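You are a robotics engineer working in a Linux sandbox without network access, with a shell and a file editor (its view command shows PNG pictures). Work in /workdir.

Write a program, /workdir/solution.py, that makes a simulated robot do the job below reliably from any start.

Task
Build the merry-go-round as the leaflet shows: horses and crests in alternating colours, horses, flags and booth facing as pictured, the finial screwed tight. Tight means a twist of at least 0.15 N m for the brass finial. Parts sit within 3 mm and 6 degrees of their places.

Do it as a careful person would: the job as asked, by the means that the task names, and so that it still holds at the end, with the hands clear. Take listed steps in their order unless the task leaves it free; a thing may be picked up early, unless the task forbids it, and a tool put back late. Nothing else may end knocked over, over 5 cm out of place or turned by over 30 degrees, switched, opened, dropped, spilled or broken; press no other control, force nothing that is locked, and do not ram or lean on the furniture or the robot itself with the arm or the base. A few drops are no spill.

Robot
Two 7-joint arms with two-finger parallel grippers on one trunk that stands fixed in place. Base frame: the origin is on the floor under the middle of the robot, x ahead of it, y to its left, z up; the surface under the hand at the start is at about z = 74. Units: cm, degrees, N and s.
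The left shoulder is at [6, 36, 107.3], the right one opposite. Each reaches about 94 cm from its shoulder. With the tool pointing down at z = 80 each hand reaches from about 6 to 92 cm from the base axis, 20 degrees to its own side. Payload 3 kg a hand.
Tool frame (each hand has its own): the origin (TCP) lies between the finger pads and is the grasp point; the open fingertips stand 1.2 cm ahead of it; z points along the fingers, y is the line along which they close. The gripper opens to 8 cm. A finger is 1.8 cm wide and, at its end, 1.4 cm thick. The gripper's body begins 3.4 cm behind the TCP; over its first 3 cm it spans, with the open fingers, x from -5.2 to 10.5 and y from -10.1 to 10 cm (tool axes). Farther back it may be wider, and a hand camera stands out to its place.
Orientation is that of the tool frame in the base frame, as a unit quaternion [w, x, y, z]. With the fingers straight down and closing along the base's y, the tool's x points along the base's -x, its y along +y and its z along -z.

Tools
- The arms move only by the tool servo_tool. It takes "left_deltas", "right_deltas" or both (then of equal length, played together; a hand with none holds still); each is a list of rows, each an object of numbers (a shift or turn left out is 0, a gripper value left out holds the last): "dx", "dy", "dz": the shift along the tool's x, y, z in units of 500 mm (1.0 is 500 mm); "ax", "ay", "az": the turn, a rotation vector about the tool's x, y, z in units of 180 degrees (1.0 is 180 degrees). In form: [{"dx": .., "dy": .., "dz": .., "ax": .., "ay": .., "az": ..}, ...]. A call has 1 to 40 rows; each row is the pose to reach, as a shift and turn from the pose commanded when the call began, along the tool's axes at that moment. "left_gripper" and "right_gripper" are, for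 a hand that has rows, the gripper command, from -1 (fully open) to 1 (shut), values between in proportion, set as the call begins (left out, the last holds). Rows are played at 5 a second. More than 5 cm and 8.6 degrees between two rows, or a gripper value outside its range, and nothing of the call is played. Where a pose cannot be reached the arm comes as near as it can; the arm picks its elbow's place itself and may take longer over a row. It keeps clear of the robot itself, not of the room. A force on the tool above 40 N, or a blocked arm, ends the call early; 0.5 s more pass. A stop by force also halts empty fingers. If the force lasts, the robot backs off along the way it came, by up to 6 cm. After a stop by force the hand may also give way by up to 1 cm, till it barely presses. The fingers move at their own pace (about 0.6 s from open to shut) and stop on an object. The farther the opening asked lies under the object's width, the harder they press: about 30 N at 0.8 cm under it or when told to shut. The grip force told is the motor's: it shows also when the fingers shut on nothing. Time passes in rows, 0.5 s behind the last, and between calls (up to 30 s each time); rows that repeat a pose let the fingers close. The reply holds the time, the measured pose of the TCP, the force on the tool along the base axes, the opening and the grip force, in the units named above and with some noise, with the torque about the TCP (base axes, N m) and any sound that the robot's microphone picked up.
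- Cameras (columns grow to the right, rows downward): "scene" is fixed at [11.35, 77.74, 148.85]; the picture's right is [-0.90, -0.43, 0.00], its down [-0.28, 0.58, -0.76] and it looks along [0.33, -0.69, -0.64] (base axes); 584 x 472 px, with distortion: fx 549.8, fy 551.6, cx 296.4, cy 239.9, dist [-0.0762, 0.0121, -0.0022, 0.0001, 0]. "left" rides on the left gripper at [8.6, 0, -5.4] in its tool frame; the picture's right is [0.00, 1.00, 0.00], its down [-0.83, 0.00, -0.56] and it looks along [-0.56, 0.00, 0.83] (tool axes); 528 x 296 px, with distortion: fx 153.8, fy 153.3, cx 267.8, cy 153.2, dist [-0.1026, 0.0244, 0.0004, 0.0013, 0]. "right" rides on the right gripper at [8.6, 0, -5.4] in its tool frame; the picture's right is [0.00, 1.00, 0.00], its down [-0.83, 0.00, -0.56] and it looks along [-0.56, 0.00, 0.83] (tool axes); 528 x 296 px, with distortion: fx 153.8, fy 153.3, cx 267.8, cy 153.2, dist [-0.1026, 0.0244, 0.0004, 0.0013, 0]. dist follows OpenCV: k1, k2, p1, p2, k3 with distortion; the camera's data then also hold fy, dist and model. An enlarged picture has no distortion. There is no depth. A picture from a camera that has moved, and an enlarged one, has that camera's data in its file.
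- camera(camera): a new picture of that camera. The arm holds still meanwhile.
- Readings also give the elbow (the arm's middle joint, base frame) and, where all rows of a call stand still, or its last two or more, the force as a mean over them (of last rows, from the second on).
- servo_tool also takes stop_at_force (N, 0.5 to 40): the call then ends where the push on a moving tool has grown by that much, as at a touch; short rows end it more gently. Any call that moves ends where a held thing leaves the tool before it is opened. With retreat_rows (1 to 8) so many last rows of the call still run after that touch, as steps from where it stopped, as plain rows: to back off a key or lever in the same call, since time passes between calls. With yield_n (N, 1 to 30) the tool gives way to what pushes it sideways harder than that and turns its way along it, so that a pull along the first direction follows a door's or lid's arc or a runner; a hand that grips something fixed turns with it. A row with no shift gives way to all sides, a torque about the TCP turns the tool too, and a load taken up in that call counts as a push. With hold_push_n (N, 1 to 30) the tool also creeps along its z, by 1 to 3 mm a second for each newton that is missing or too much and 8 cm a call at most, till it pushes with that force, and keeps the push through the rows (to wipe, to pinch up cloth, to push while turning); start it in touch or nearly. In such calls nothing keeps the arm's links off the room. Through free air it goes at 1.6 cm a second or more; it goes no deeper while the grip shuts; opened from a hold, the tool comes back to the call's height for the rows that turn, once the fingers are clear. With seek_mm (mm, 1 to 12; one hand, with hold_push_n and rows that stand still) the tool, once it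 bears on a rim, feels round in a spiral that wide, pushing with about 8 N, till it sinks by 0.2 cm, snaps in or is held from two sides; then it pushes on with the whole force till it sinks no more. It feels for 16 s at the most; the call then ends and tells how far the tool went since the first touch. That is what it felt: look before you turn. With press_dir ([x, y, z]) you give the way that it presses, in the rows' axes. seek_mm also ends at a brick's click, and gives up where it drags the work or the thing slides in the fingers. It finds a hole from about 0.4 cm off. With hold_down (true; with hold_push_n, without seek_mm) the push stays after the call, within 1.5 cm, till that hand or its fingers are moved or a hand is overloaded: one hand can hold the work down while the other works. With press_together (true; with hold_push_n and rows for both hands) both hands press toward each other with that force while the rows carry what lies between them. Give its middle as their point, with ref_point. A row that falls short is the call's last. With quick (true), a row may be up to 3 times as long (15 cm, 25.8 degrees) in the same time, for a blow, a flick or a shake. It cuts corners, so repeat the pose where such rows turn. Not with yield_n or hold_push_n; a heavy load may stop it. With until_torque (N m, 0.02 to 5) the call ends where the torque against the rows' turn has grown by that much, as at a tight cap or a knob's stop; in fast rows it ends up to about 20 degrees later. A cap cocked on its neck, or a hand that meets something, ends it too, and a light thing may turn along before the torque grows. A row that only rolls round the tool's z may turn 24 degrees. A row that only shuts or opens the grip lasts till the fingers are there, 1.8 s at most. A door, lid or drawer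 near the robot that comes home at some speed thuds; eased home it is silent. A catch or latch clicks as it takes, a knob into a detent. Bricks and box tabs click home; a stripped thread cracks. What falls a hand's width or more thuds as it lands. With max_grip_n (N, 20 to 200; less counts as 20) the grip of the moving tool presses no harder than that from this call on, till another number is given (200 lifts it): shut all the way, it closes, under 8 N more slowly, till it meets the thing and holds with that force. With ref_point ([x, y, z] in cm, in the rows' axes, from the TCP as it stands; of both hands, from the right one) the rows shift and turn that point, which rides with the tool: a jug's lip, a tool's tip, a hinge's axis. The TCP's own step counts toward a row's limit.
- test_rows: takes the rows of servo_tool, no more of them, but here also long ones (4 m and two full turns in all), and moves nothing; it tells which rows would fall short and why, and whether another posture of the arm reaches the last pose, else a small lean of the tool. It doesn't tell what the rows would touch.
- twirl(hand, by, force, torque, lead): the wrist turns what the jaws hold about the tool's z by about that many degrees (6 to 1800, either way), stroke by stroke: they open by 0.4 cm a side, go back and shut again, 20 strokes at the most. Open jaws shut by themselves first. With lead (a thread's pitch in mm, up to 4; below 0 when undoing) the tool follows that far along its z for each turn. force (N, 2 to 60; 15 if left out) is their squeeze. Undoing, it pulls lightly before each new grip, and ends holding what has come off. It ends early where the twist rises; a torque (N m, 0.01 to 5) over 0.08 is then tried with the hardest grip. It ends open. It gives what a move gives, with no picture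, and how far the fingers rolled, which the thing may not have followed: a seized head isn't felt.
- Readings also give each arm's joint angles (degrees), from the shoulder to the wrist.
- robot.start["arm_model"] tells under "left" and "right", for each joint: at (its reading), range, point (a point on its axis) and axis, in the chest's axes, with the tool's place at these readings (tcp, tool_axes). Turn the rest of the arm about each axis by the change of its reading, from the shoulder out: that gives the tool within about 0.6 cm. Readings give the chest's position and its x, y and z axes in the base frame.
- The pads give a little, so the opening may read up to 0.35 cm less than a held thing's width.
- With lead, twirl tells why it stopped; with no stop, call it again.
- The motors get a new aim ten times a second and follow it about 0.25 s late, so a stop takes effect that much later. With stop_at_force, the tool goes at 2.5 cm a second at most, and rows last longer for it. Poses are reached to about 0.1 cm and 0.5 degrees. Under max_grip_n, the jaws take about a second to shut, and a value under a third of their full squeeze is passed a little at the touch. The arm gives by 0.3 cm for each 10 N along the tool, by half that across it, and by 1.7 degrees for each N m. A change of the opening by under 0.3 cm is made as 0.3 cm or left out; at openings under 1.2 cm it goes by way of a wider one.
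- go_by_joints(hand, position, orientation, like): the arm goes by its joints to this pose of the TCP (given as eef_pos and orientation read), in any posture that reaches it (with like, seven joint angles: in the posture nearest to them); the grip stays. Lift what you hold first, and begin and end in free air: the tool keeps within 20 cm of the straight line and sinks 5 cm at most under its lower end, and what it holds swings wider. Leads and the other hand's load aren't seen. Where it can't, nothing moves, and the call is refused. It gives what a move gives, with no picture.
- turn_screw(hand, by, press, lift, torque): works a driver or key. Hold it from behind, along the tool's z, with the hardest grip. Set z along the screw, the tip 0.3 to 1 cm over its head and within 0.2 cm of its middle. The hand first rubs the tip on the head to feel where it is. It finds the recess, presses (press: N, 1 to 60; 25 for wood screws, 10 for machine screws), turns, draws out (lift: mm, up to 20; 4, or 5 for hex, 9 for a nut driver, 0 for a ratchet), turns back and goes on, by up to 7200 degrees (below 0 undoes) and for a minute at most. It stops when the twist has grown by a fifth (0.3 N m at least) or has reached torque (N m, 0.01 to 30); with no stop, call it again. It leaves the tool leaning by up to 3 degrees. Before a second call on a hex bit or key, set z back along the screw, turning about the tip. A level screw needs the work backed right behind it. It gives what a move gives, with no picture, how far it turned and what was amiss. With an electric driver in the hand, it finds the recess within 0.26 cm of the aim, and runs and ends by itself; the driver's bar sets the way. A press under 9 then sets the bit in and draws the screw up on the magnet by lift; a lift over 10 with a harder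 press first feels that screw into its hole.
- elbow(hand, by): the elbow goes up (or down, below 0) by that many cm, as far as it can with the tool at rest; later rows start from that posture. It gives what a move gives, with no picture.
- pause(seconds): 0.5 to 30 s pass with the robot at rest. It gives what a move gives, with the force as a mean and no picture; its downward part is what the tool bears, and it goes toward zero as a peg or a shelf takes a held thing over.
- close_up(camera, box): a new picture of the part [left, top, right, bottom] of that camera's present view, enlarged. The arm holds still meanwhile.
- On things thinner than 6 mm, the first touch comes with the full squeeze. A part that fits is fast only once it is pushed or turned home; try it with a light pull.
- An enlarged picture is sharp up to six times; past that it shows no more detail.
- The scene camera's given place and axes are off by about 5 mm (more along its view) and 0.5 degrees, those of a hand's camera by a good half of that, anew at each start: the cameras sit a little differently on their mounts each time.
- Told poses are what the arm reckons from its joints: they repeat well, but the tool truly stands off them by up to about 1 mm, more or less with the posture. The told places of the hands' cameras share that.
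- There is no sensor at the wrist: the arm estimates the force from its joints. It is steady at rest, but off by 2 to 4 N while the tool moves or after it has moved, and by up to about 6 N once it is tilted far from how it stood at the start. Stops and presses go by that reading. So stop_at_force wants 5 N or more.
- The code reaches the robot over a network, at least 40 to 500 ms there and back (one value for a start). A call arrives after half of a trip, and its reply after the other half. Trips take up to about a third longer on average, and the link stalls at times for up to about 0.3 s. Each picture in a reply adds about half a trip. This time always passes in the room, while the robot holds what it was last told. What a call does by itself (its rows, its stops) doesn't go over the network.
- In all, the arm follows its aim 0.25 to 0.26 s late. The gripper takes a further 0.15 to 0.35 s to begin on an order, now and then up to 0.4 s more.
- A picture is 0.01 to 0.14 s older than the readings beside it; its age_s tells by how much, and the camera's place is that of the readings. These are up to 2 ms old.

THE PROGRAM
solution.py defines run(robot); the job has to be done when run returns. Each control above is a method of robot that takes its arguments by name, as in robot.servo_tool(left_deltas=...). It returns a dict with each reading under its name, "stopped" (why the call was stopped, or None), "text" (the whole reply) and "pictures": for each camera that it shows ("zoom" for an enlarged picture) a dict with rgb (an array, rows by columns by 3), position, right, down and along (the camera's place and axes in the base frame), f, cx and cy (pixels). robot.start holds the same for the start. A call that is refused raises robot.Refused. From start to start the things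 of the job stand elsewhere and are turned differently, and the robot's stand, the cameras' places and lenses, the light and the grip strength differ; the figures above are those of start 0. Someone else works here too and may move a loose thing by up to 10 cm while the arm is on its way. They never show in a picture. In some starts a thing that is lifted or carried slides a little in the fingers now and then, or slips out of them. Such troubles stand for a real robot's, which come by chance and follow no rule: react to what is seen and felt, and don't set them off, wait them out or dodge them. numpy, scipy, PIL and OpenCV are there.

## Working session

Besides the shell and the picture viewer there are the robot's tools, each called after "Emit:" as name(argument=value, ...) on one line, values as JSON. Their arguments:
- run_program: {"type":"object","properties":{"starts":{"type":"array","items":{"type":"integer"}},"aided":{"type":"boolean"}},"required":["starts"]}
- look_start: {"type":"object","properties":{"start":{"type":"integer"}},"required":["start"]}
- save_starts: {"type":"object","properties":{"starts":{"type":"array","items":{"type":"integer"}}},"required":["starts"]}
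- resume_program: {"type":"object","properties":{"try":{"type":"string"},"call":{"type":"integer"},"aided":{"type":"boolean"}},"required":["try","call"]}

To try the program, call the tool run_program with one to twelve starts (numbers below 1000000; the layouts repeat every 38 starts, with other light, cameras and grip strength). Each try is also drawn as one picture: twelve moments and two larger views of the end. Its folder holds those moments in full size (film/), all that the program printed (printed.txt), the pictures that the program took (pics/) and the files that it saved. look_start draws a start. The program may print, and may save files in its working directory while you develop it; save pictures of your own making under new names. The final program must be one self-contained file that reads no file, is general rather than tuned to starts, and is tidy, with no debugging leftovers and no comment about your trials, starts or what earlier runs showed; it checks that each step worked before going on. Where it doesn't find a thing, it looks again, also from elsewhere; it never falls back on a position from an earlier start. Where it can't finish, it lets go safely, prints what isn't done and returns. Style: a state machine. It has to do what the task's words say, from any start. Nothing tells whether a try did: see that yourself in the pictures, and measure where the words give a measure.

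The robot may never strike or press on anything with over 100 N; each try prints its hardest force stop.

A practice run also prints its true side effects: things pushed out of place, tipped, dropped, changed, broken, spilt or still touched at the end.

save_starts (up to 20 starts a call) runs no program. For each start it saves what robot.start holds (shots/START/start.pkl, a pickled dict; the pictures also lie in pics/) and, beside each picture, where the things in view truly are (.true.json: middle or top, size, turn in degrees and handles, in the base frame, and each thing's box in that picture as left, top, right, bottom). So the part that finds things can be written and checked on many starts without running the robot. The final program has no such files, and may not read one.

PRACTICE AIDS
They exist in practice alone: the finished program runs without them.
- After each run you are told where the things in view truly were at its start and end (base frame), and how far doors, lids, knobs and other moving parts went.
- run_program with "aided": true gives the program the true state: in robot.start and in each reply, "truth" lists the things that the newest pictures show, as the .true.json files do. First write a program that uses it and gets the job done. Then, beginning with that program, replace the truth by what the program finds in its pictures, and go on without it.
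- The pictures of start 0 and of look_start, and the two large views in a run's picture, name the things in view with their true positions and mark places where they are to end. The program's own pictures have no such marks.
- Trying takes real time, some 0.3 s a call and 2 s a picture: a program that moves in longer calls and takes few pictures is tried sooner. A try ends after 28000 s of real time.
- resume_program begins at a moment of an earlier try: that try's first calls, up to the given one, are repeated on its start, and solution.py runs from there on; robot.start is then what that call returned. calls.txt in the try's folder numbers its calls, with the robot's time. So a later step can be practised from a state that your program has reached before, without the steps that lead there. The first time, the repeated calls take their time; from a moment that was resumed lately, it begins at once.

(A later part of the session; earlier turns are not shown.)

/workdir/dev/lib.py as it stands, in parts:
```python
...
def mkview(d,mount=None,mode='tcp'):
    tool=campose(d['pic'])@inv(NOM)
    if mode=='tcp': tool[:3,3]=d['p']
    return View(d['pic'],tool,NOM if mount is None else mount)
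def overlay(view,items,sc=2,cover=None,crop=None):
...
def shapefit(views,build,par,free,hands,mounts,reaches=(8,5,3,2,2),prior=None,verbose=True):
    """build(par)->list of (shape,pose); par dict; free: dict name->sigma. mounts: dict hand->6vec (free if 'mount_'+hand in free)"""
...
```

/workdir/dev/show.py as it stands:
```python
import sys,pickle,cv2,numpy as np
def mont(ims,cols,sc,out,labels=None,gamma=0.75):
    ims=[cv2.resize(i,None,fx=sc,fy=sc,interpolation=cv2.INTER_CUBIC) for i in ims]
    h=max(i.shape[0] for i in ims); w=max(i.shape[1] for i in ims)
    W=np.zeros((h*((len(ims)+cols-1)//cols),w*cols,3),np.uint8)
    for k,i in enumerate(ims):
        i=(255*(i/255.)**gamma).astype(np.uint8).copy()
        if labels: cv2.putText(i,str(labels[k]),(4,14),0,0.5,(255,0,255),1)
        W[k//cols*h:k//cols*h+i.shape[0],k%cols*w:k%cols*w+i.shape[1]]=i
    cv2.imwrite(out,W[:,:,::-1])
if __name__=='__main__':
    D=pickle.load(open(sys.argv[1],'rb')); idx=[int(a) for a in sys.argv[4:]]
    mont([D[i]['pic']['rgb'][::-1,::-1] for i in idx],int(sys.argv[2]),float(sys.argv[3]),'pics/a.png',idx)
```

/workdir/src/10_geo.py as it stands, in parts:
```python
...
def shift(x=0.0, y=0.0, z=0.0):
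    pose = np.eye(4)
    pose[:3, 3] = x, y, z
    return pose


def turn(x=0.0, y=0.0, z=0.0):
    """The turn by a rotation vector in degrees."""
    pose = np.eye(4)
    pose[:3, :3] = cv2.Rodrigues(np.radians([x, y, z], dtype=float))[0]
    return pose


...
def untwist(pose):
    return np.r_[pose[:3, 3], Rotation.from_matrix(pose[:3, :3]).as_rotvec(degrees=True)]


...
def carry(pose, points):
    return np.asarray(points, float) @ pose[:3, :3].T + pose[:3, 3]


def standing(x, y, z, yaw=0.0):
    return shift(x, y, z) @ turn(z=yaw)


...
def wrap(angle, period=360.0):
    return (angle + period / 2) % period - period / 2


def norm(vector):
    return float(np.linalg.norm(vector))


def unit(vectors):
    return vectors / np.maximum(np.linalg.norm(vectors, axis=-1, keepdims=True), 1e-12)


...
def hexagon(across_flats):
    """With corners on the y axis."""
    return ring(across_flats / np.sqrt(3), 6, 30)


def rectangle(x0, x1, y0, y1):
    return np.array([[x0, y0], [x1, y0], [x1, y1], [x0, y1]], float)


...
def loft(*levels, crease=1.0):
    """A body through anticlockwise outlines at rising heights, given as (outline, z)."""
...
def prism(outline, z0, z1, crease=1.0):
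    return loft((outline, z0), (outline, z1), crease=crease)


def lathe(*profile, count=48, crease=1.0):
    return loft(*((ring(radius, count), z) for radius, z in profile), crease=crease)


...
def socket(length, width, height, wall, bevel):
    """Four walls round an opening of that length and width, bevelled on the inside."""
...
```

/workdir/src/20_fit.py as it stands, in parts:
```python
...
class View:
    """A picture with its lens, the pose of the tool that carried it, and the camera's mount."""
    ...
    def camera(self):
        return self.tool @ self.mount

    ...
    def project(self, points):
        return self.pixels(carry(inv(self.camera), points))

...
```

View /workdir/pics/a.png

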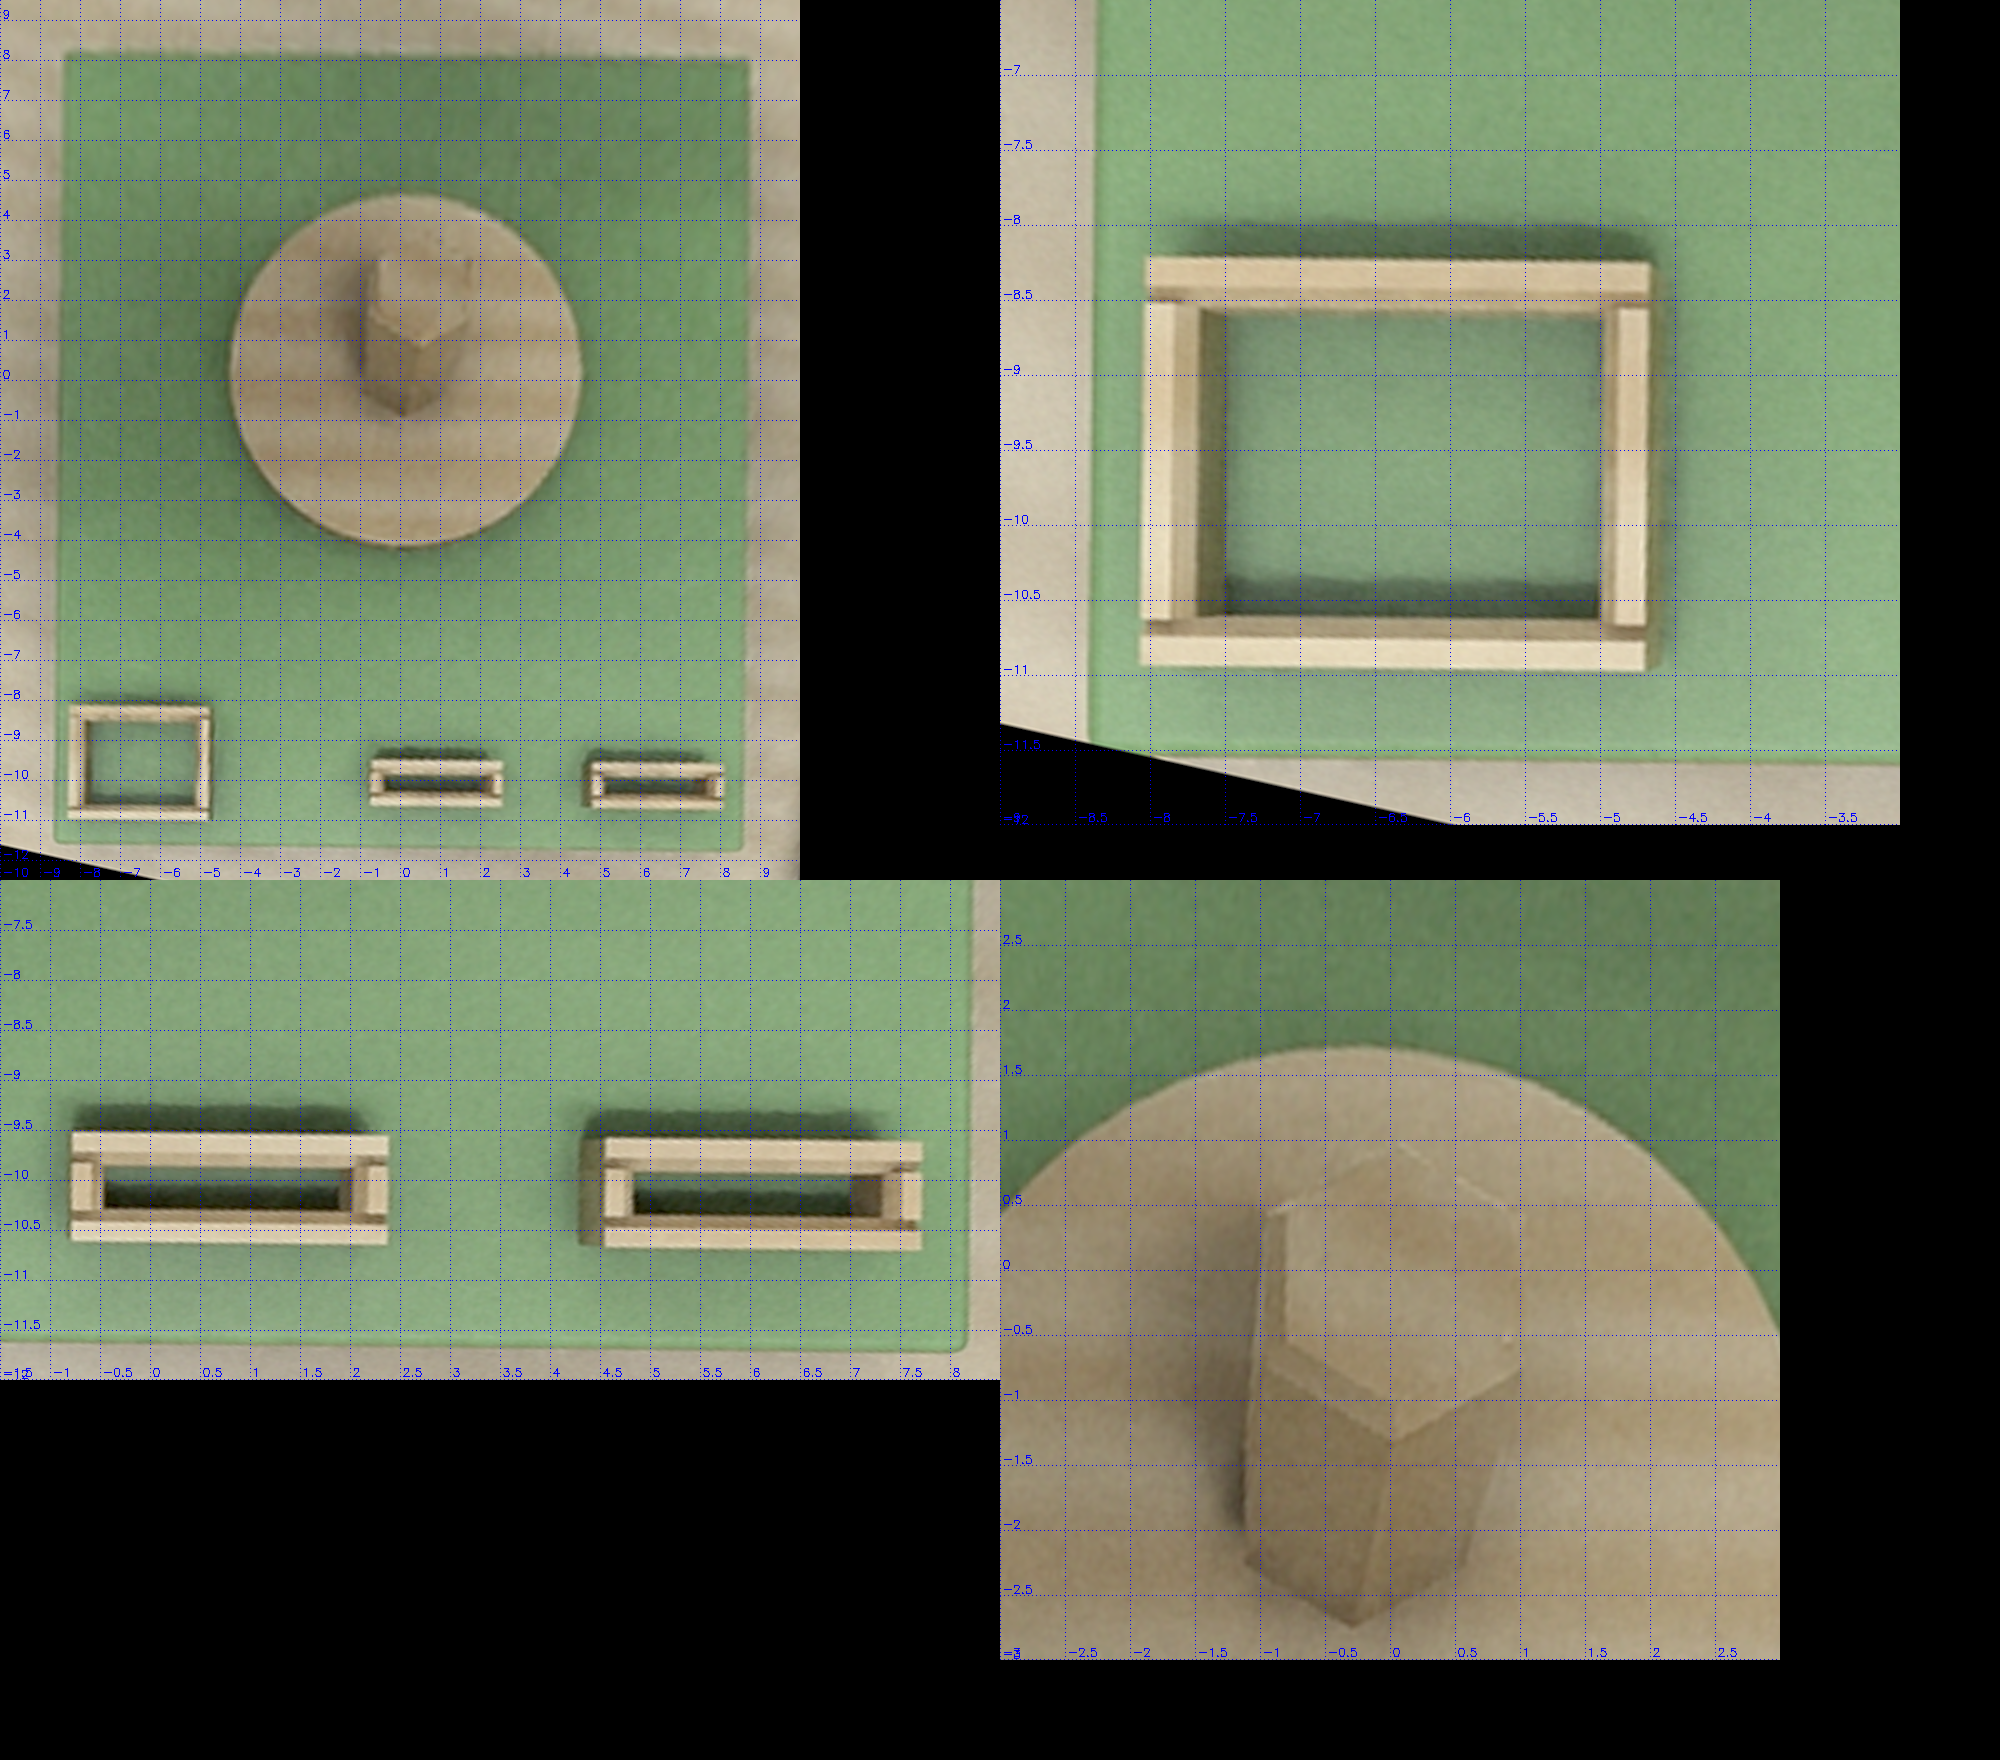

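```bash
cd /workdir; cat > dev/m2.py <<'E'
from lib import *
import time
D=pickle.load(open('data/d7.pkl','rb'))
def plinth(p):
    h=p['h']; s=prism(rectangle(-p['w']/2,p['w']/2,p['back']-p['len'],p['back']),0,h,crease=0.5)+lathe((p['dr'],h),(p['dr'],p['dz']),count=64)
    s=s+loft((hexagon(p['hex']),p['dz']),(hexagon(p['hex']),p['top']-p['ch']),(hexagon(p['hex2']),p['top']),crease=0.5)
    s=s+socket(p['bl'],p['bw'],p['bh'],p['wall'],p['bev']).at(shift(p['bx'],p['by'],h))
    for x in (p['f1'],p['f2']): s=s+socket(p['fl'],p['fw'],p['fh'],p['wall'],p['bev']).at(shift(x,p['fy'],h))
    return s
par=dict(w=17,len=19.6,back=8.2,h=1.6,dr=4.25,dz=2.0,hex=2.0,hex2=1.7,ch=0.2,top=5.8,bl=2.7,bw=2.1,bh=0.8,wall=0.35,bev=0.15,bx=-6.3,by=-9.4,f1=0.9,f2=6.2,fy=-9.9,fl=2.5,fw=0.5,fh=0.8,x=60.7,y=2.0,z=74,yaw=-77.5,rx=0,ry=0)
idx=list(range(0,16))+list(range(38,44)); 
if __name__=='__main__':
  for mode in ('tcp','cam'):
    views=[mkview(D[i],mode=mode) for i in idx]; hands=[D[i]['hand'] for i in idx]
    mounts=dict(left=np.zeros(6),right=np.zeros(6)); p=dict(par)
    free=dict(x=1,y=1,yaw=2)
    for h in mounts:
        for i in range(6): p[f'm{h}{i}']=0; free[f'm{h}{i}']=0.3 if i<3 else 0.3
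    build=lambda p:[(plinth(p),standing(p['x'],p['y'],p['z'],p['yaw']))]
    t=time.time()
    p=shapefit(views,build,p,free,hands,mounts,(12,8,5))
    free.update({k:0.1 for k in par if k not in ('x','y','z','yaw','w','len','rx','ry')})
    p=shapefit(views,build,p,free,hands,mounts,(5,3,2,2))
    print(mode,time.time()-t)
    pickle.dump(p,open(f'data/plinth_{mode}.pkl','wb'))
  mont([overlay(views[i],build(p)) for i in (0,1,2,7)],2,1,'pics/a.png',gamma=1)
E
python3 dev/m2.py
```

```text
reach 12 n 15027 rms 0.905 inl 0.49
reach 8 n 15026 rms 0.675 inl 0.51
reach 5 n 15048 rms 0.471 inl 0.53
x=60.838(0.003)  y=1.901(0.007)  yaw=-77.461(0.209)  mleft0=0.003(0.037)  mleft1=-0.402(0.018)  mleft2=0.222(0.006)  mleft3=-1.016(0.043)  mleft4=0.007(0.124)  mleft5=-0.064(0.174)  mright0=-0.074(0.042)  mright1=-0.306(0.044)  mright2=0.408(0.011)  mright3=-0.331(0.106)  mright4=-0.045(0.131)  mright5=0.003(0.177)
reach 5 n 15031 rms 0.322 inl 0.81
reach 3 n 14523 rms 0.228 inl 0.82
reach 2 n 14607 rms 0.169 inl 0.82
reach 2 n 14892 rms 0.167 inl 0.81
x=60.865(0.004)  y=1.898(0.007)  yaw=-77.532(0.210)  mleft0=-0.087(0.035)  mleft1=-0.083(0.037)  mleft2=0.258(0.047)  mleft3=-0.321(0.049)  mleft4=0.158(0.122)  mleft5=-0.014(0.174)  mright0=-0.092(0.043)  mright1=-0.240(0.050)  mright2=0.499(0.048)  mright3=-0.235(0.095)  mright4=0.003(0.132)  mright5=0.111(0.177)  back=8.083(0.005)  h=1.577(0.056)  dr=4.225(0.004)  dz=2.113(0.056)  hex=2.013(0.009)  hex2=1.714(0.019)  ch=0.233(0.031)  top=5.705(0.058)  bl=2.661(0.008)  bw=2.237(0.008)  bh=0.920(0.016)  wall=0.323(0.004)  bev=0.125(0.004)  bx=-6.229(0.006)  by=-9.429(0.007)  f1=0.856(0.012)  f2=6.088(0.014)  fy=-9.935(0.006)  fl=2.570(0.020)  fw=0.428(0.006)  fh=0.943(0.014)
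tcp 3.201179265975952
reach 12 n 15001 rms 0.891 inl 0.49
reach 8 n 14967 rms 0.661 inl 0.52
reach 5 n 14978 rms 0.455 inl 0.54
x=60.817(0.003)  y=1.952(0.007)  yaw=-77.519(0.208)  mleft0=0.071(0.035)  mleft1=-0.255(0.018)  mleft2=0.319(0.006)  mleft3=-0.494(0.043)  mleft4=-0.223(0.122)  mleft5=-0.215(0.173)  mright0=-0.162(0.042)  mright1=-0.363(0.033)  mright2=0.488(0.011)  mright3=-0.474(0.079)  mright4=0.341(0.131)  mright5=0.343(0.174)
reach 5 n 14984 rms 0.369 inl 0.69
reach 3 n 14596 rms 0.244 inl 0.76
reach 2 n 14471 rms 0.176 inl 0.76
reach 2 n 14491 rms 0.174 inl 0.76
x=60.829(0.004)  y=1.967(0.007)  yaw=-77.596(0.209)  mleft0=-0.061(0.035)  mleft1=-0.173(0.038)  mleft2=0.375(0.047)  mleft3=-0.368(0.054)  mleft4=0.075(0.122)  mleft5=-0.004(0.174)  mright0=-0.039(0.047)  mright1=-0.285(0.055)  mright2=0.530(0.048)  mright3=-0.210(0.109)  mright4=0.098(0.139)  mright5=0.157(0.179)  back=8.088(0.005)  h=1.568(0.056)  dr=4.222(0.004)  dz=2.120(0.056)  hex=2.016(0.011)  hex2=1.719(0.022)  ch=0.238(0.039)  top=5.710(0.059)  bl=2.653(0.008)  bw=2.095(0.009)  bh=0.878(0.017)  wall=0.324(0.004)  bev=0.125(0.004)  bx=-6.221(0.006)  by=-9.355(0.007)  f1=0.874(0.013)  f2=6.134(0.017)  fy=-9.929(0.006)  fl=2.548(0.021)  fw=0.427(0.006)  fh=0.944(0.014)
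cam 2.918003559112549
```

```bash
cd /workdir
cat > src/30_arm.py <<'E'

# ---------------------------------------------------------------- arms

DOWN = turn(y=180)
SIDE = {"left": 1, "right": -1}
OPEN = 8.0


def pointing_down(x, y, z, yaw=0.0, lean=0.0):
    """The tool over a point, its camera towards the robot at yaw 0; a lean lowers the camera."""
    return standing(x, y, z, yaw) @ DOWN @ turn(y=-lean)


def nominal_mount():
    slant = np.radians(34.2)
    mount = shift(8.6, 0, -5.4)
    mount[:3, :3] = np.array([[0, 1, 0], [-np.cos(slant), 0, -np.sin(slant)],
                              [-np.sin(slant), 0, np.cos(slant)]]).T
    return mount


MOUNT = nominal_mount()


def between(start, end, step, angle, long_way=False):
    """Poses from one to another, easing in and out, no farther apart than a step and an angle."""
    spin = Rotation.from_matrix(end[:3, :3] @ start[:3, :3].T)
    qz, qw = spin.as_quat()[2:]
    yaw = wrap(np.degrees(2 * np.arctan2(qz, qw)))
    lean = untwist(turn(z=-yaw) @ end @ inv(start))[3:]
    if long_way:
        yaw -= 360 * np.sign(yaw)
    travel = end[:3, 3] - start[:3, 3]
    count = int(np.ceil(max(norm(travel) / step, (abs(yaw) + norm(lean)) / angle, 1)))
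    speeds = np.r_[0.4, np.ones(count - 1), 0.6] if count > 1 else np.ones(1)
    poses = []
    for share in np.cumsum(speeds) / speeds.sum():
        pose = turn(z=share * yaw) @ turn(*(share * lean)) @ start
        pose[:3, 3] = start[:3, 3] + share * travel
        poses.append(pose)
    return poses


class Chain:
    """An arm's joints, to tell beforehand whether it can follow a path."""

    def __init__(self, model, chest):
        self.at, self.range = np.array(model["at"]), np.array(model["range"])
        self.points, self.axes = np.array(model["point"]), unit(np.array(model["axis"]))
        self.rest = shift(*model["tcp"])
        self.rest[:3, :3] = Rotation.from_matrix(np.array(model["tool_axes"]).T).as_matrix()
        self.chest = chest

    def forward(self, joints):
        """The tool's pose, and a point on each joint's axis with that axis."""
        frame, points, axes = self.chest, [], []
        for point, axis, angle in zip(self.points, self.axes, joints - self.at):
            points.append(carry(frame, point))
            axes.append(frame[:3, :3] @ axis)
            step = turn(*(axis * angle))
            step[:3, 3] = point - step[:3, :3] @ point
            frame = frame @ step
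        return frame @ self.rest, np.array(points), np.array(axes)

    def solve(self, pose, joints, rounds=3, like=None):
        """Joint angles near the given ones for a pose, and by how much they miss it."""
        joints = np.array(joints, float)
        for _ in range(rounds):
            tool, points, axes = self.forward(joints)
            error = np.r_[(pose[:3, 3] - tool[:3, 3]) / 30, np.radians(untwist(pose @ inv(tool))[3:])]
            jacobian = np.c_[np.cross(axes, tool[:3, 3] - points) / 30, axes].T
            inverse = jacobian.T @ np.linalg.inv(jacobian @ jacobian.T + 1e-3 * np.eye(6))
            change = np.degrees(inverse @ error)
            if like is not None:
                change += 0.3 * (np.eye(7) - inverse @ jacobian) @ (like - joints)
            joints += np.clip(change, -20, 20)
        return joints, 30 * norm(error)

    def slack(self, poses, joints):
        """How many degrees the joints keep from their limits along a path, and where they end."""
        least = np.inf
        for pose in poses:
            joints, miss = self.solve(pose, joints)
            room = np.minimum(joints - self.range[:, 0], self.range[:, 1] - joints)
            room[3] = min(room[3] * 3, joints[3] - 35)
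            least = min(least, room.min(), np.inf if miss < 0.5 else -10 * miss)
        return least, joints


class Arm:
    """One arm with its gripper and camera."""

    def __init__(self, robot, name, readings):
        self.robot, self.name, self.readings = robot, name, readings
        chest = shift(*readings["chest position"])
        chest[:3, :3] = np.array(readings["chest axes"]).T
        self.chain = Chain(robot.start["arm_model"][name], chest)
        self.lens = robot.start["pictures"][name]
        self.mount = MOUNT
        self.aim = self.tool

    def read(self, key):
        return np.array(self.readings[f"{self.name}_{key}"], float)

    @property
    def tool(self):
        pose = shift(*self.read("eef_pos"))
        pose[:3, :3] = Rotation.from_quat(np.roll(self.read("orientation"), -1)).as_matrix()
        return pose

    @property
    def joints(self):
        return self.read("joint angles")

    @property
    def gap(self):
        return float(self.read("finger_gap"))

    def call(self, control, **arguments):
        reply = getattr(self.robot, control)(**arguments)
        self.readings.update(reply)
        return reply

    def play(self, poses, gap=None, **options):
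        """Sends poses as rows; tells why the arm stopped early, if it did."""
        poses = list(poses)
        while poses:
            steps = [untwist(inv(self.aim) @ pose) for pose in poses[:40]]
            count = next((i for i, step in enumerate(steps) if norm(step[3:]) > 165), len(steps))
            rows = [dict(zip(("dx", "dy", "dz", "ax", "ay", "az"), (step / ROW_UNITS).tolist()))
                    for step in steps[:count]]
            arguments = {f"{self.name}_deltas": rows, **options}
            if gap is not None:
                arguments[f"{self.name}_gripper"] = float(np.clip(1 - gap / 4, -1, 1))
            stopped = self.call("servo_tool", **arguments)["stopped"]
            self.aim, poses = poses[count - 1], poses[count:]
            lag = untwist(inv(self.aim) @ self.tool)
            if stopped or "hold_push_n" in options or norm(lag[:3]) > 0.8 or norm(lag[3:]) > 4:
                self.aim = self.tool
                return stopped or ("hold_push_n" not in options and "it fell short") or None
        return None

    def path(self, stops, step=4.0, angle=8.0, start=None):
        """Rows through the stops, turning whichever way round suits the wrist; also their slack."""
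        here, joints = start or (self.aim, self.joints)
        poses, least = [], np.inf
        for stop in stops:
            leg = between(here, stop, step, angle)
            slack, ending = self.chain.slack(leg[1::2] + leg[-1:], joints)
            if slack < 25 and len(leg) > 3:
                other = between(here, stop, step, angle, long_way=True)
                other_slack, other_ending = self.chain.slack(other[1::2] + other[-1:], joints)
                if other_slack > slack + 10:
                    leg, slack, ending = other, other_slack, other_ending
            poses, here, joints, least = poses + leg, stop, ending, min(least, slack)
        return poses, least, joints

    def go(self, *stops, step=4.0, angle=8.0, rest=1, **options):
        poses = self.path(stops, step, angle)[0]
        return self.play(poses + poses[-1:] * rest, **options)

    def set_gap(self, gap, rows=3, **options):
        return self.play([self.aim] * rows, gap=gap, **options)

    def view_of(self, picture):
        tool = self.tool
        axes = np.c_[picture["right"], picture["down"], picture["along"]]
        tool[:3, :3] = Rotation.from_matrix(axes @ MOUNT[:3, :3].T).as_matrix()
        return View(picture, tool, self.mount)

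    def look(self):
        return self.view_of(self.call("camera", camera=self.name)["pictures"][self.name])

    def look_closely(self, points, margin=1.15):
        """An enlarged picture that holds these points of the base frame."""
        wide = View(self.lens, self.tool, self.mount)
        pixels = np.clip(wide.project(np.reshape(points, (-1, 3))), 0, wide.size)
        low, high = pixels.min(0), pixels.max(0)
        half = wide.size / 2 * np.clip(margin * ((high - low) / wide.size).max(), 1 / 6, 0.8)
        middle = np.clip((low + high) / 2, half, wide.size - half)
        box = np.round(np.r_[middle - half, middle + half]).astype(int).tolist()
        return self.view_of(self.call("close_up", camera=self.name, box=box)["pictures"]["zoom"])


ROW_UNITS = np.array([50.0, 50.0, 50.0, 180.0, 180.0, 180.0])

E
cat > dev/xp.py <<'E'
import pickle
np.set_printoptions(precision=2,suppress=True,linewidth=200)
class X:
    def __init__(s,robot):
        s.robot=robot; rd=dict(robot.start); s.L=Arm(robot,'left',rd); s.R=Arm(robot,'right',rd); s.D=[]
    def go(s,a,*st,**k):
        _,sl,j=a.path(st,k.get('step',4),k.get('angle',8))
        r=a.go(*st,**k); e=untwist(inv(st[-1])@a.tool)
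        print(a.name,st[-1][:3,3],'err',e,r,'slack %.0f'%sl,'J',a.joints.round(),'pred',(j-a.joints).round(),'F',a.read('force'),'gap',a.gap,'t',a.readings['clock'])
    def keep(s,tag,a,v):
        o=s.L if a is s.R else s.R
        s.D.append(dict(tag=tag,hand=a.name,pic=dict(rgb=v.rgb,f=v.focal[0],fy=v.focal[1],cx=v.centre[0]+PIXEL_MIDDLE,cy=v.centre[1]+PIXEL_MIDDLE,dist=v.dist),tool=v.tool,gap=a.gap,other=o.tool,ogap=o.gap))
        pickle.dump(s.D,open('data.pkl','wb'))
    def zoom(s,tag,a,pt,r):
        pt=np.array(pt,float); C=(a.tool@a.mount)
        s.keep(tag,a,a.look_closely([pt+C[:3,1]*r,pt-C[:3,1]*r],1.0))
    def shot(s,tag,a,pt,dist,yaw=0,lean=0,off=0,z=(5,),safe=95):
        T=pointing_down(0,0,0,yaw,lean); an=np.radians(34.2-off); al=T[:3,:3]@np.array([-np.sin(an),0,np.cos(an)])
        T[:3,3]=np.array(pt,float)-al*dist-T[:3,:3]@MOUNT[:3,3]
        up=lambda P:shift(z=max(0,safe-P[2,3]))@P
        s.go(a,up(a.aim),up(T),T)
        for m in z:
            if isinstance(m,tuple): s.zoom(tag,a,m[0],m[1])
            else: s.zoom(tag,a,pt,m)
E
cat > dev/e5.py <<'E'
def run(robot):
    x=X(robot); L,R=x.L,x.R
    x.go(R,pointing_down(45,-45,104)); x.go(L,pointing_down(50,30,104))
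    P=[71.9,43,76]
    for yaw,le in ((0,0),(70,0),(-70,25),(180,0)):
        x.shot('platform',L,P,18,yaw,le,0,(8,3.5))
    P=[48.1,36.7,78.6]
    x.shot('horse',L,P,18,0,30,0,(4.5,([48.1,36.7,76],2),([48.1,36.7,79],2)))
    x.shot('horse',L,P,18,-45,15,0,(4.5,))
    x.shot('horse',L,P,18,70,0,10,(4.5,))
    P=[44.5,21.9,76.2]
    x.shot('canopy',L,P,20,0,0,10,(6,))
    x.shot('canopy',L,P,20,-60,35,0,(4,))
    x.shot('canopy',L,P,20,60,10,0,(5,))
    x.go(L,pointing_down(50,35,104))
    for g in (0,2,5,8):
        L.set_gap(g,5); x.zoom('finger',L,L.tool[:3,3],3.2)
    # show parts held by the left hand to the right camera
    look=pointing_down(55,-8,92,90,62)
    x.go(R,pointing_down(55,-20,100,90),look)
    show=pointing_down(55,8,97)
    x.go(L,show); x.zoom('hand',R,[55,8,103],14)
    x.go(L,pointing_down(55,14,97,-90)); x.zoom('hand',R,[55,14,103],14)
    x.go(L,pointing_down(48.1,36.7,95),pointing_down(48.1,36.7,81.8,-3),gap=3)
    L.set_gap(0,5); x.zoom('heldhorse',L,[48.1,36.7,78.6],4.5)
    x.go(L,pointing_down(48.1,36.7,95,-3),step=2); x.zoom('heldhorse',L,L.tool[:3,3]-[0,0,3.3],4.5)
    x.go(L,pointing_down(55,8,97,90)); x.zoom('showhorse',R,[55,8,94],5); x.zoom('showhorse',R,[55,8,91],2)
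    x.go(L,pointing_down(55,8,97,30)); x.zoom('showhorse',R,[55,8,94],5)
    x.go(L,pointing_down(48.1,36.7,95,-3),pointing_down(48.1,36.7,83,-3))
    x.go(L,pointing_down(48.1,36.7,81.8,-3),step=0.3,stop_at_force=8); L.set_gap(3)
    x.go(L,pointing_down(48.1,36.7,95,-3),pointing_down(44.5,21.9,95),pointing_down(44.5,21.9,78.0),gap=5)
    L.set_gap(0,5); x.zoom('heldcanopy',L,[44.5,21.9,76],6)
    x.go(L,pointing_down(44.5,21.9,95),pointing_down(55,8,97,0)); x.zoom('showcanopy',R,[55,8,96],4)
    x.go(L,pointing_down(55,8,97,0)@turn(x=40)); x.zoom('showcanopy',R,[55,8,96],6)
    x.go(L,pointing_down(44.5,21.9,95),pointing_down(44.5,21.9,78.1)); L.set_gap(5)
    x.go(L,pointing_down(44.5,21.9,95),pointing_down(71.9,43,95),pointing_down(71.9,43,76.8),gap=6)
    L.set_gap(0,5); x.zoom('heldplatform',L,[71.9,43,76],8)
    x.go(L,pointing_down(71.9,43,95),pointing_down(55,10,97,0)); x.zoom('heldplatform',L,L.tool[:3,3]-[0,0,1],8)
    x.go(L,pointing_down(55,10,97,0)@turn(x=40)); x.zoom('showplatform',R,[55,10,96],6)
    x.go(L,pointing_down(71.9,43,95),pointing_down(71.9,43,76.9)); L.set_gap(6)
    x.go(L,pointing_down(71.9,43,95))
E
cat src/*.py dev/xp.py dev/e5.py > solution.py; python3 -c "import ast;ast.parse(open('solution.py').read())"
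```

```text
(no output)
```

Emit:
run_program(starts=[7])

```text
start 7: the program ran to its end; ended at 169 s after 75 calls; force stops 0; side effects: none; picture: runs/008_start7/film.png
truly, at the start (base frame, cm): fairground plinth middle [59.2, 1.6, 76.9], turned -77.0 degrees; round platform middle [71.9, 43.0, 75.8], turned 87.0 degrees; carousel horse middle [53.7, 43.4, 78.6], turned -93.0 degrees; carousel horse middle [48.1, 36.7, 78.6], turned -93.0 degrees; carousel horse middle [69.5, 23.4, 78.6], turned -93.0 degrees; carousel horse middle [48.5, 43.7, 78.6], turned -93.0 degrees; carousel horse middle [65.0, 23.7, 78.6], turned -93.0 degrees; carousel horse middle [60.4, 24.0, 78.6], turned -93.0 degrees; centre column middle [54.2, -22.9, 80.3], turned 179.0 degrees; upper deck middle [70.1, -32.8, 75.5], turned 147.0 degrees; painted crest middle [44.2, -15.6, 76.3], turned -88.0 degrees; painted crest middle [48.8, -15.4, 76.3], turned -88.0 degrees; painted crest middle [58.0, -15.1, 76.3], turned -88.0 degrees; painted crest middle [53.4, -15.2, 76.3], turned -88.0 degrees; painted crest middle [62.6, -14.9, 76.3], turned -88.0 degrees; painted crest middle [67.2, -14.7, 76.3], turned -88.0 degrees
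truly, at the end (base frame, cm): fairground plinth middle [59.2, 1.6, 76.9], turned -77.0 degrees; round platform middle [71.9, 43.0, 75.8], turned 87.0 degrees; carousel horse middle [53.7, 43.4, 78.6], turned -93.0 degrees; carousel horse middle [48.1, 36.7, 78.6], turned -93.0 degrees; carousel horse middle [69.5, 23.4, 78.6], turned -93.0 degrees; carousel horse middle [48.5, 43.7, 78.6], turned -93.0 degrees; carousel horse middle [64.9, 23.7, 78.6], turned -93.0 degrees; carousel horse middle [60.4, 24.0, 78.6], turned -93.0 degrees; centre column middle [54.2, -22.9, 80.3], turned 179.0 degrees; upper deck middle [70.1, -32.8, 75.5], turned 147.0 degrees; painted crest middle [44.2, -15.6, 76.3], turned -88.0 degrees; painted crest middle [48.8, -15.4, 76.3], turned -88.0 degrees; painted crest middle [58.0, -15.1, 76.3], turned -88.0 degrees; painted crest middle [53.4, -15.2, 76.3], turned -88.0 degrees; painted crest middle [62.6, -14.9, 76.3], turned -88.0 degrees; painted crest middle [67.2, -14.7, 76.3], turned -88.0 degrees
. 97.] err [ 0.01 -0.06  0.    0.16  0.32  0.16] None slack 8 J [-105.  -14.  133.  122.   14.   49.  110.] pred [-2.  0.  2. -0. -1.  0.  1.] F [-0.4  1.4  0. ] gap 0.54 t 112.1
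left [55.  8. 97.] err [-0.07  0.02  0.    0.14 -0.08 -0.38] None slack 19 J [-110.  -13.  138.  122.   11.   49.   52.] pred [-2.  0.  3. -0. -1.  0.  0.] F [-1.1 -1.   1.4] gap 0.54 t 116.0
left [48.1 36.7 83. ] err [ 0.05 -0.02 -0.01  0.12  0.11 -0.02] None slack -42 J [-126.  -14.  131.  151.   30.   22.  -25.] pred [ 1. -0. -1. -0.  1.  0. -1.] F [-1.1  0.  -0.3] gap 0.54 t 120.2
left [48.1 36.7 81.8] err [ 0.01  0.02 -0.01  0.12  0.11  0.09] None slack 29 J [-130.  -17.  135.  150.   34.   21.  -29.] pred [-0.  0.  0.  0. -0. -0.  0.] F [-0.7  0.5  1.6] gap 0.54 t 122.5
left [44.5 21.9 78. ] err [-0.05 -0.03 -0.03 -0.23  0.   -0.11] None slack -28 J [-120.  -22.  149.  150.   43.   16.  -11.] pred [-2.  0.  1.  0. -1. -1.  1.] F [-0.9 -0.8  0.2] gap 5.04 t 128.7
left [55.  8. 97.] err [-0.06 -0.02 -0.03  0.11 -0.11 -0.11] None slack -57 J [-94. -18. 121. 121.  20.  51.  16.] pred [ 4. -3. -5. -0.  4.  1. -3.] F [-2.4  1.4 -0.2] gap 2.67 t 135.0
left [55.  8. 97.] err [-0.05 -0.07 -0.03 -0.01 -0.32  0.12] None slack 30 J [-112.  -11.  133.  129.   67.   49.  -26.] pred [-1.  0.  1. -0. -0.  0.  0.] F [ 0.  -0.6  0.1] gap 2.67 t 137.8
left [44.5 21.9 78.1] err [-0.07 -0.05 -0.13 -0.11 -0.23 -0.11] None slack 10 J [-121.  -21.  150.  150.   42.   16.  -10.] pred [-6.  1.  5.  1. -5. -1.  3.] F [-1.3 -0.7  5.3] gap 2.67 t 141.9
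left [71.9 43.  76.8] err [ 0.03  0.01  0.03  0.11 -0.11 -0.11] None slack -46 J [-145.  -61.  132.   95.   56.   51.  -36.] pred [ 103.  117.  -91.    1. -104.   -4.   58.] F [-1.4 -0.7  1.6] gap 5.97 t 149.7
left [55. 10. 97.] err [ 0.02  0.02 -0.04  0.11 -0.11 -0.11] None slack 21 J [-79. -33. 102. 122.  40.  58.   1.] pred [-1.  1.  1.  0. -2. -1.  1.] F [-0.8 -0.2 -0.5] gap 3.49 t 157.2
left [55. 10. 97.] err [-0.07 -0.03 -0.04 -0.01  0.   -0.  ] None slack 50 J [-95. -16. 113. 130.  71.  56. -30.] pred [-1.  1.  2.  0. -1. -1.  0.] F [ 0.4 -0.3 -1.3] gap 3.49 t 159.9
left [71.9 43.  76.9] err [ 0.05  0.02  0.02  0.11 -0.23 -0.11] None slack 22 J [-142.  -64.  128.   95.   61.   54.  -38.] pred [ 0. -0. -0. -0. -0.  0.  0.] F [-2.1 -0.4  0.3] gap 3.49 t 164.9
left [71.9 43.  95. ] err [-0.01  0.02  0.02  0.11 -0.11 -0.11] None slack 24 J [-134.  -50.  113.   96.   50.   68.  -34.] pred [-0.  1.  1.  0. -1. -0.  0.] F [-1.2 -1.7  1.2] gap 6.0 t 169.2
```

```bash
cd /workdir; cp runs/008_start7/data.pkl data/d8.pkl; cut -c1-200 runs/008_start7/printed.txt | sed -e 's/err \[[^]]*\]//' -e 's/F \[.*//' | head -18; python3 -c "
import pickle
print([(i,d['tag']) for i,d in enumerate(pickle.load(open('data/d8.pkl','rb')))])"; python3 dev/show.py data/d8.pkl 3 1.1 8 14 20 21 23 24 25 27 28 29 31 32
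```

```text
right [ 45. -45. 104.]  None slack 74 J [ -5. -24.  -8. 148.  -4.  56. -10.] pred [ 0. -0. -0. -0. -0. -0.  0.] 
left [ 50.  30. 104.]  None slack 83 J [ 11. -16.  -3. 141.  -1.  55.   8.] pred [ 0.  0. -0.  0. -0.  0.  0.] 
left [70.38 43.   85.49]  None slack 66 J [  1.  33.  -8. 105.   6.  42. -10.] pred [ 1.  0. -1. -0.  1.  0. -1.] 
left [71.38 41.57 85.49]  None slack 61 J [ 10.  36. -16. 103.  14.  44.  56.] pred [ 1.  0. -1. -0.  1.  0. -0.] 
left [70.06 48.06 83.96]  None slack 60 J [ -27.   36.   13.  105.   27.   41. -107.] pred [-1.  0.  1. -0. -1. -0.  1.] 
left [73.42 43.   85.49]  None slack 31 J [ -23.   40.   20.   96.  -17.   47. -176.] pred [ 1. -0. -1. -0.  0. -0. -0.] 
left [42.04 36.7  86.06]  None slack -128 J [ -84.   -8.   92.  155.  153.    6. -141.] pred [ 127.   -4. -115.   20.  -96.  -27.  104.] 
left [45.33 39.47 87.37]  None slack -90 J [-21.  -4.  19. 160.  43.  18. -88.] pred [ 128.  -32. -123.  -25.   90.  -50. -102.] 
left [48.52 37.85 89.62]  None slack 41 J [-67.  -5.  66. 151.   8.  31.  62.] pred [ 3.  0. -3. -0. -1.  0.  1.] 
left [44.9  21.9  89.04]  None slack 62 J [-42.  -6.  64. 154.  11.  30.  12.] pred [-3. -1.  4. -0.  2.  0. -2.] 
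left [40.22 29.31 83.81]  None slack 11 J [   9.   -1.   -1.  163.  101.   27. -148.] pred [ 3. -0. -3.  0. -0. -0.  0.] 
left [42.23 17.97 86.71]  None slack 6 J [-56. -39.  96. 152.  52.  38.  55.] pred [-0.  1. -0.  0. -1. -0.  1.] 
left [ 50.  35. 104.]  None slack 61 J [-52. -26.  51. 140.  23.  59. -17.] pred [ 2.  1. -1.  0. -1. -0.  1.] 
right [55. -8. 92.]  None slack 68 J [  11.   17.    6.  129.   85.   56. -141.] pred [ 2.  0. -2.  0.  1.  1. -0.] 
left [55.  8. 97.]  None slack -23 J [-87. -23. 114. 121.  27.  53.  11.] pred [-3.  3.  4.  0. -4. -1.  2.] 
left [55. 14. 97.]  None slack 41 J [-99. -10. 122. 127.  12.  48. -74.] pred [-1.  0.  1.  0. -1. -0.  1.] 
left [48.1 36.7 81.8]  None slack -50 J [-127.  -18.  133.  150.   36.   22.  -30.] pred [-0.  0.  0. -0.  0.  0. -0.] 
left [48.1 36.7 95. ]  None slack 40 J [-121.   21.  118.  149.  -27.   44.   16.] pred [ 2.  2. -2. -0. -2.  1.  1.] 
[(0, 'platform'), (1, 'platform'), (2, 'platform'), (3, 'platform'), (4, 'platform'), (5, 'platform'), (6, 'platform'), (7, 'platform'), (8, 'horse'), (9, 'horse'), (10, 'horse'), (11, 'horse'), (12, 'horse'), (13, 'canopy'), (14, 'canopy'), (15, 'canopy'), (16, 'finger'), (17, 'finger'), (18, 'finger'), (19, 'finger'), (20, 'hand'), (21, 'hand'), (22, 'heldhorse'), (23, 'heldhorse'), (24, 'showhorse'), (25, 'showhorse'), (26, 'showhorse'), (27, 'heldcanopy'), (28, 'showcanopy'), (29, 'showcanopy'), (30, 'heldplatform'), (31, 'heldplatform'), (32, 'showplatform')]
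```

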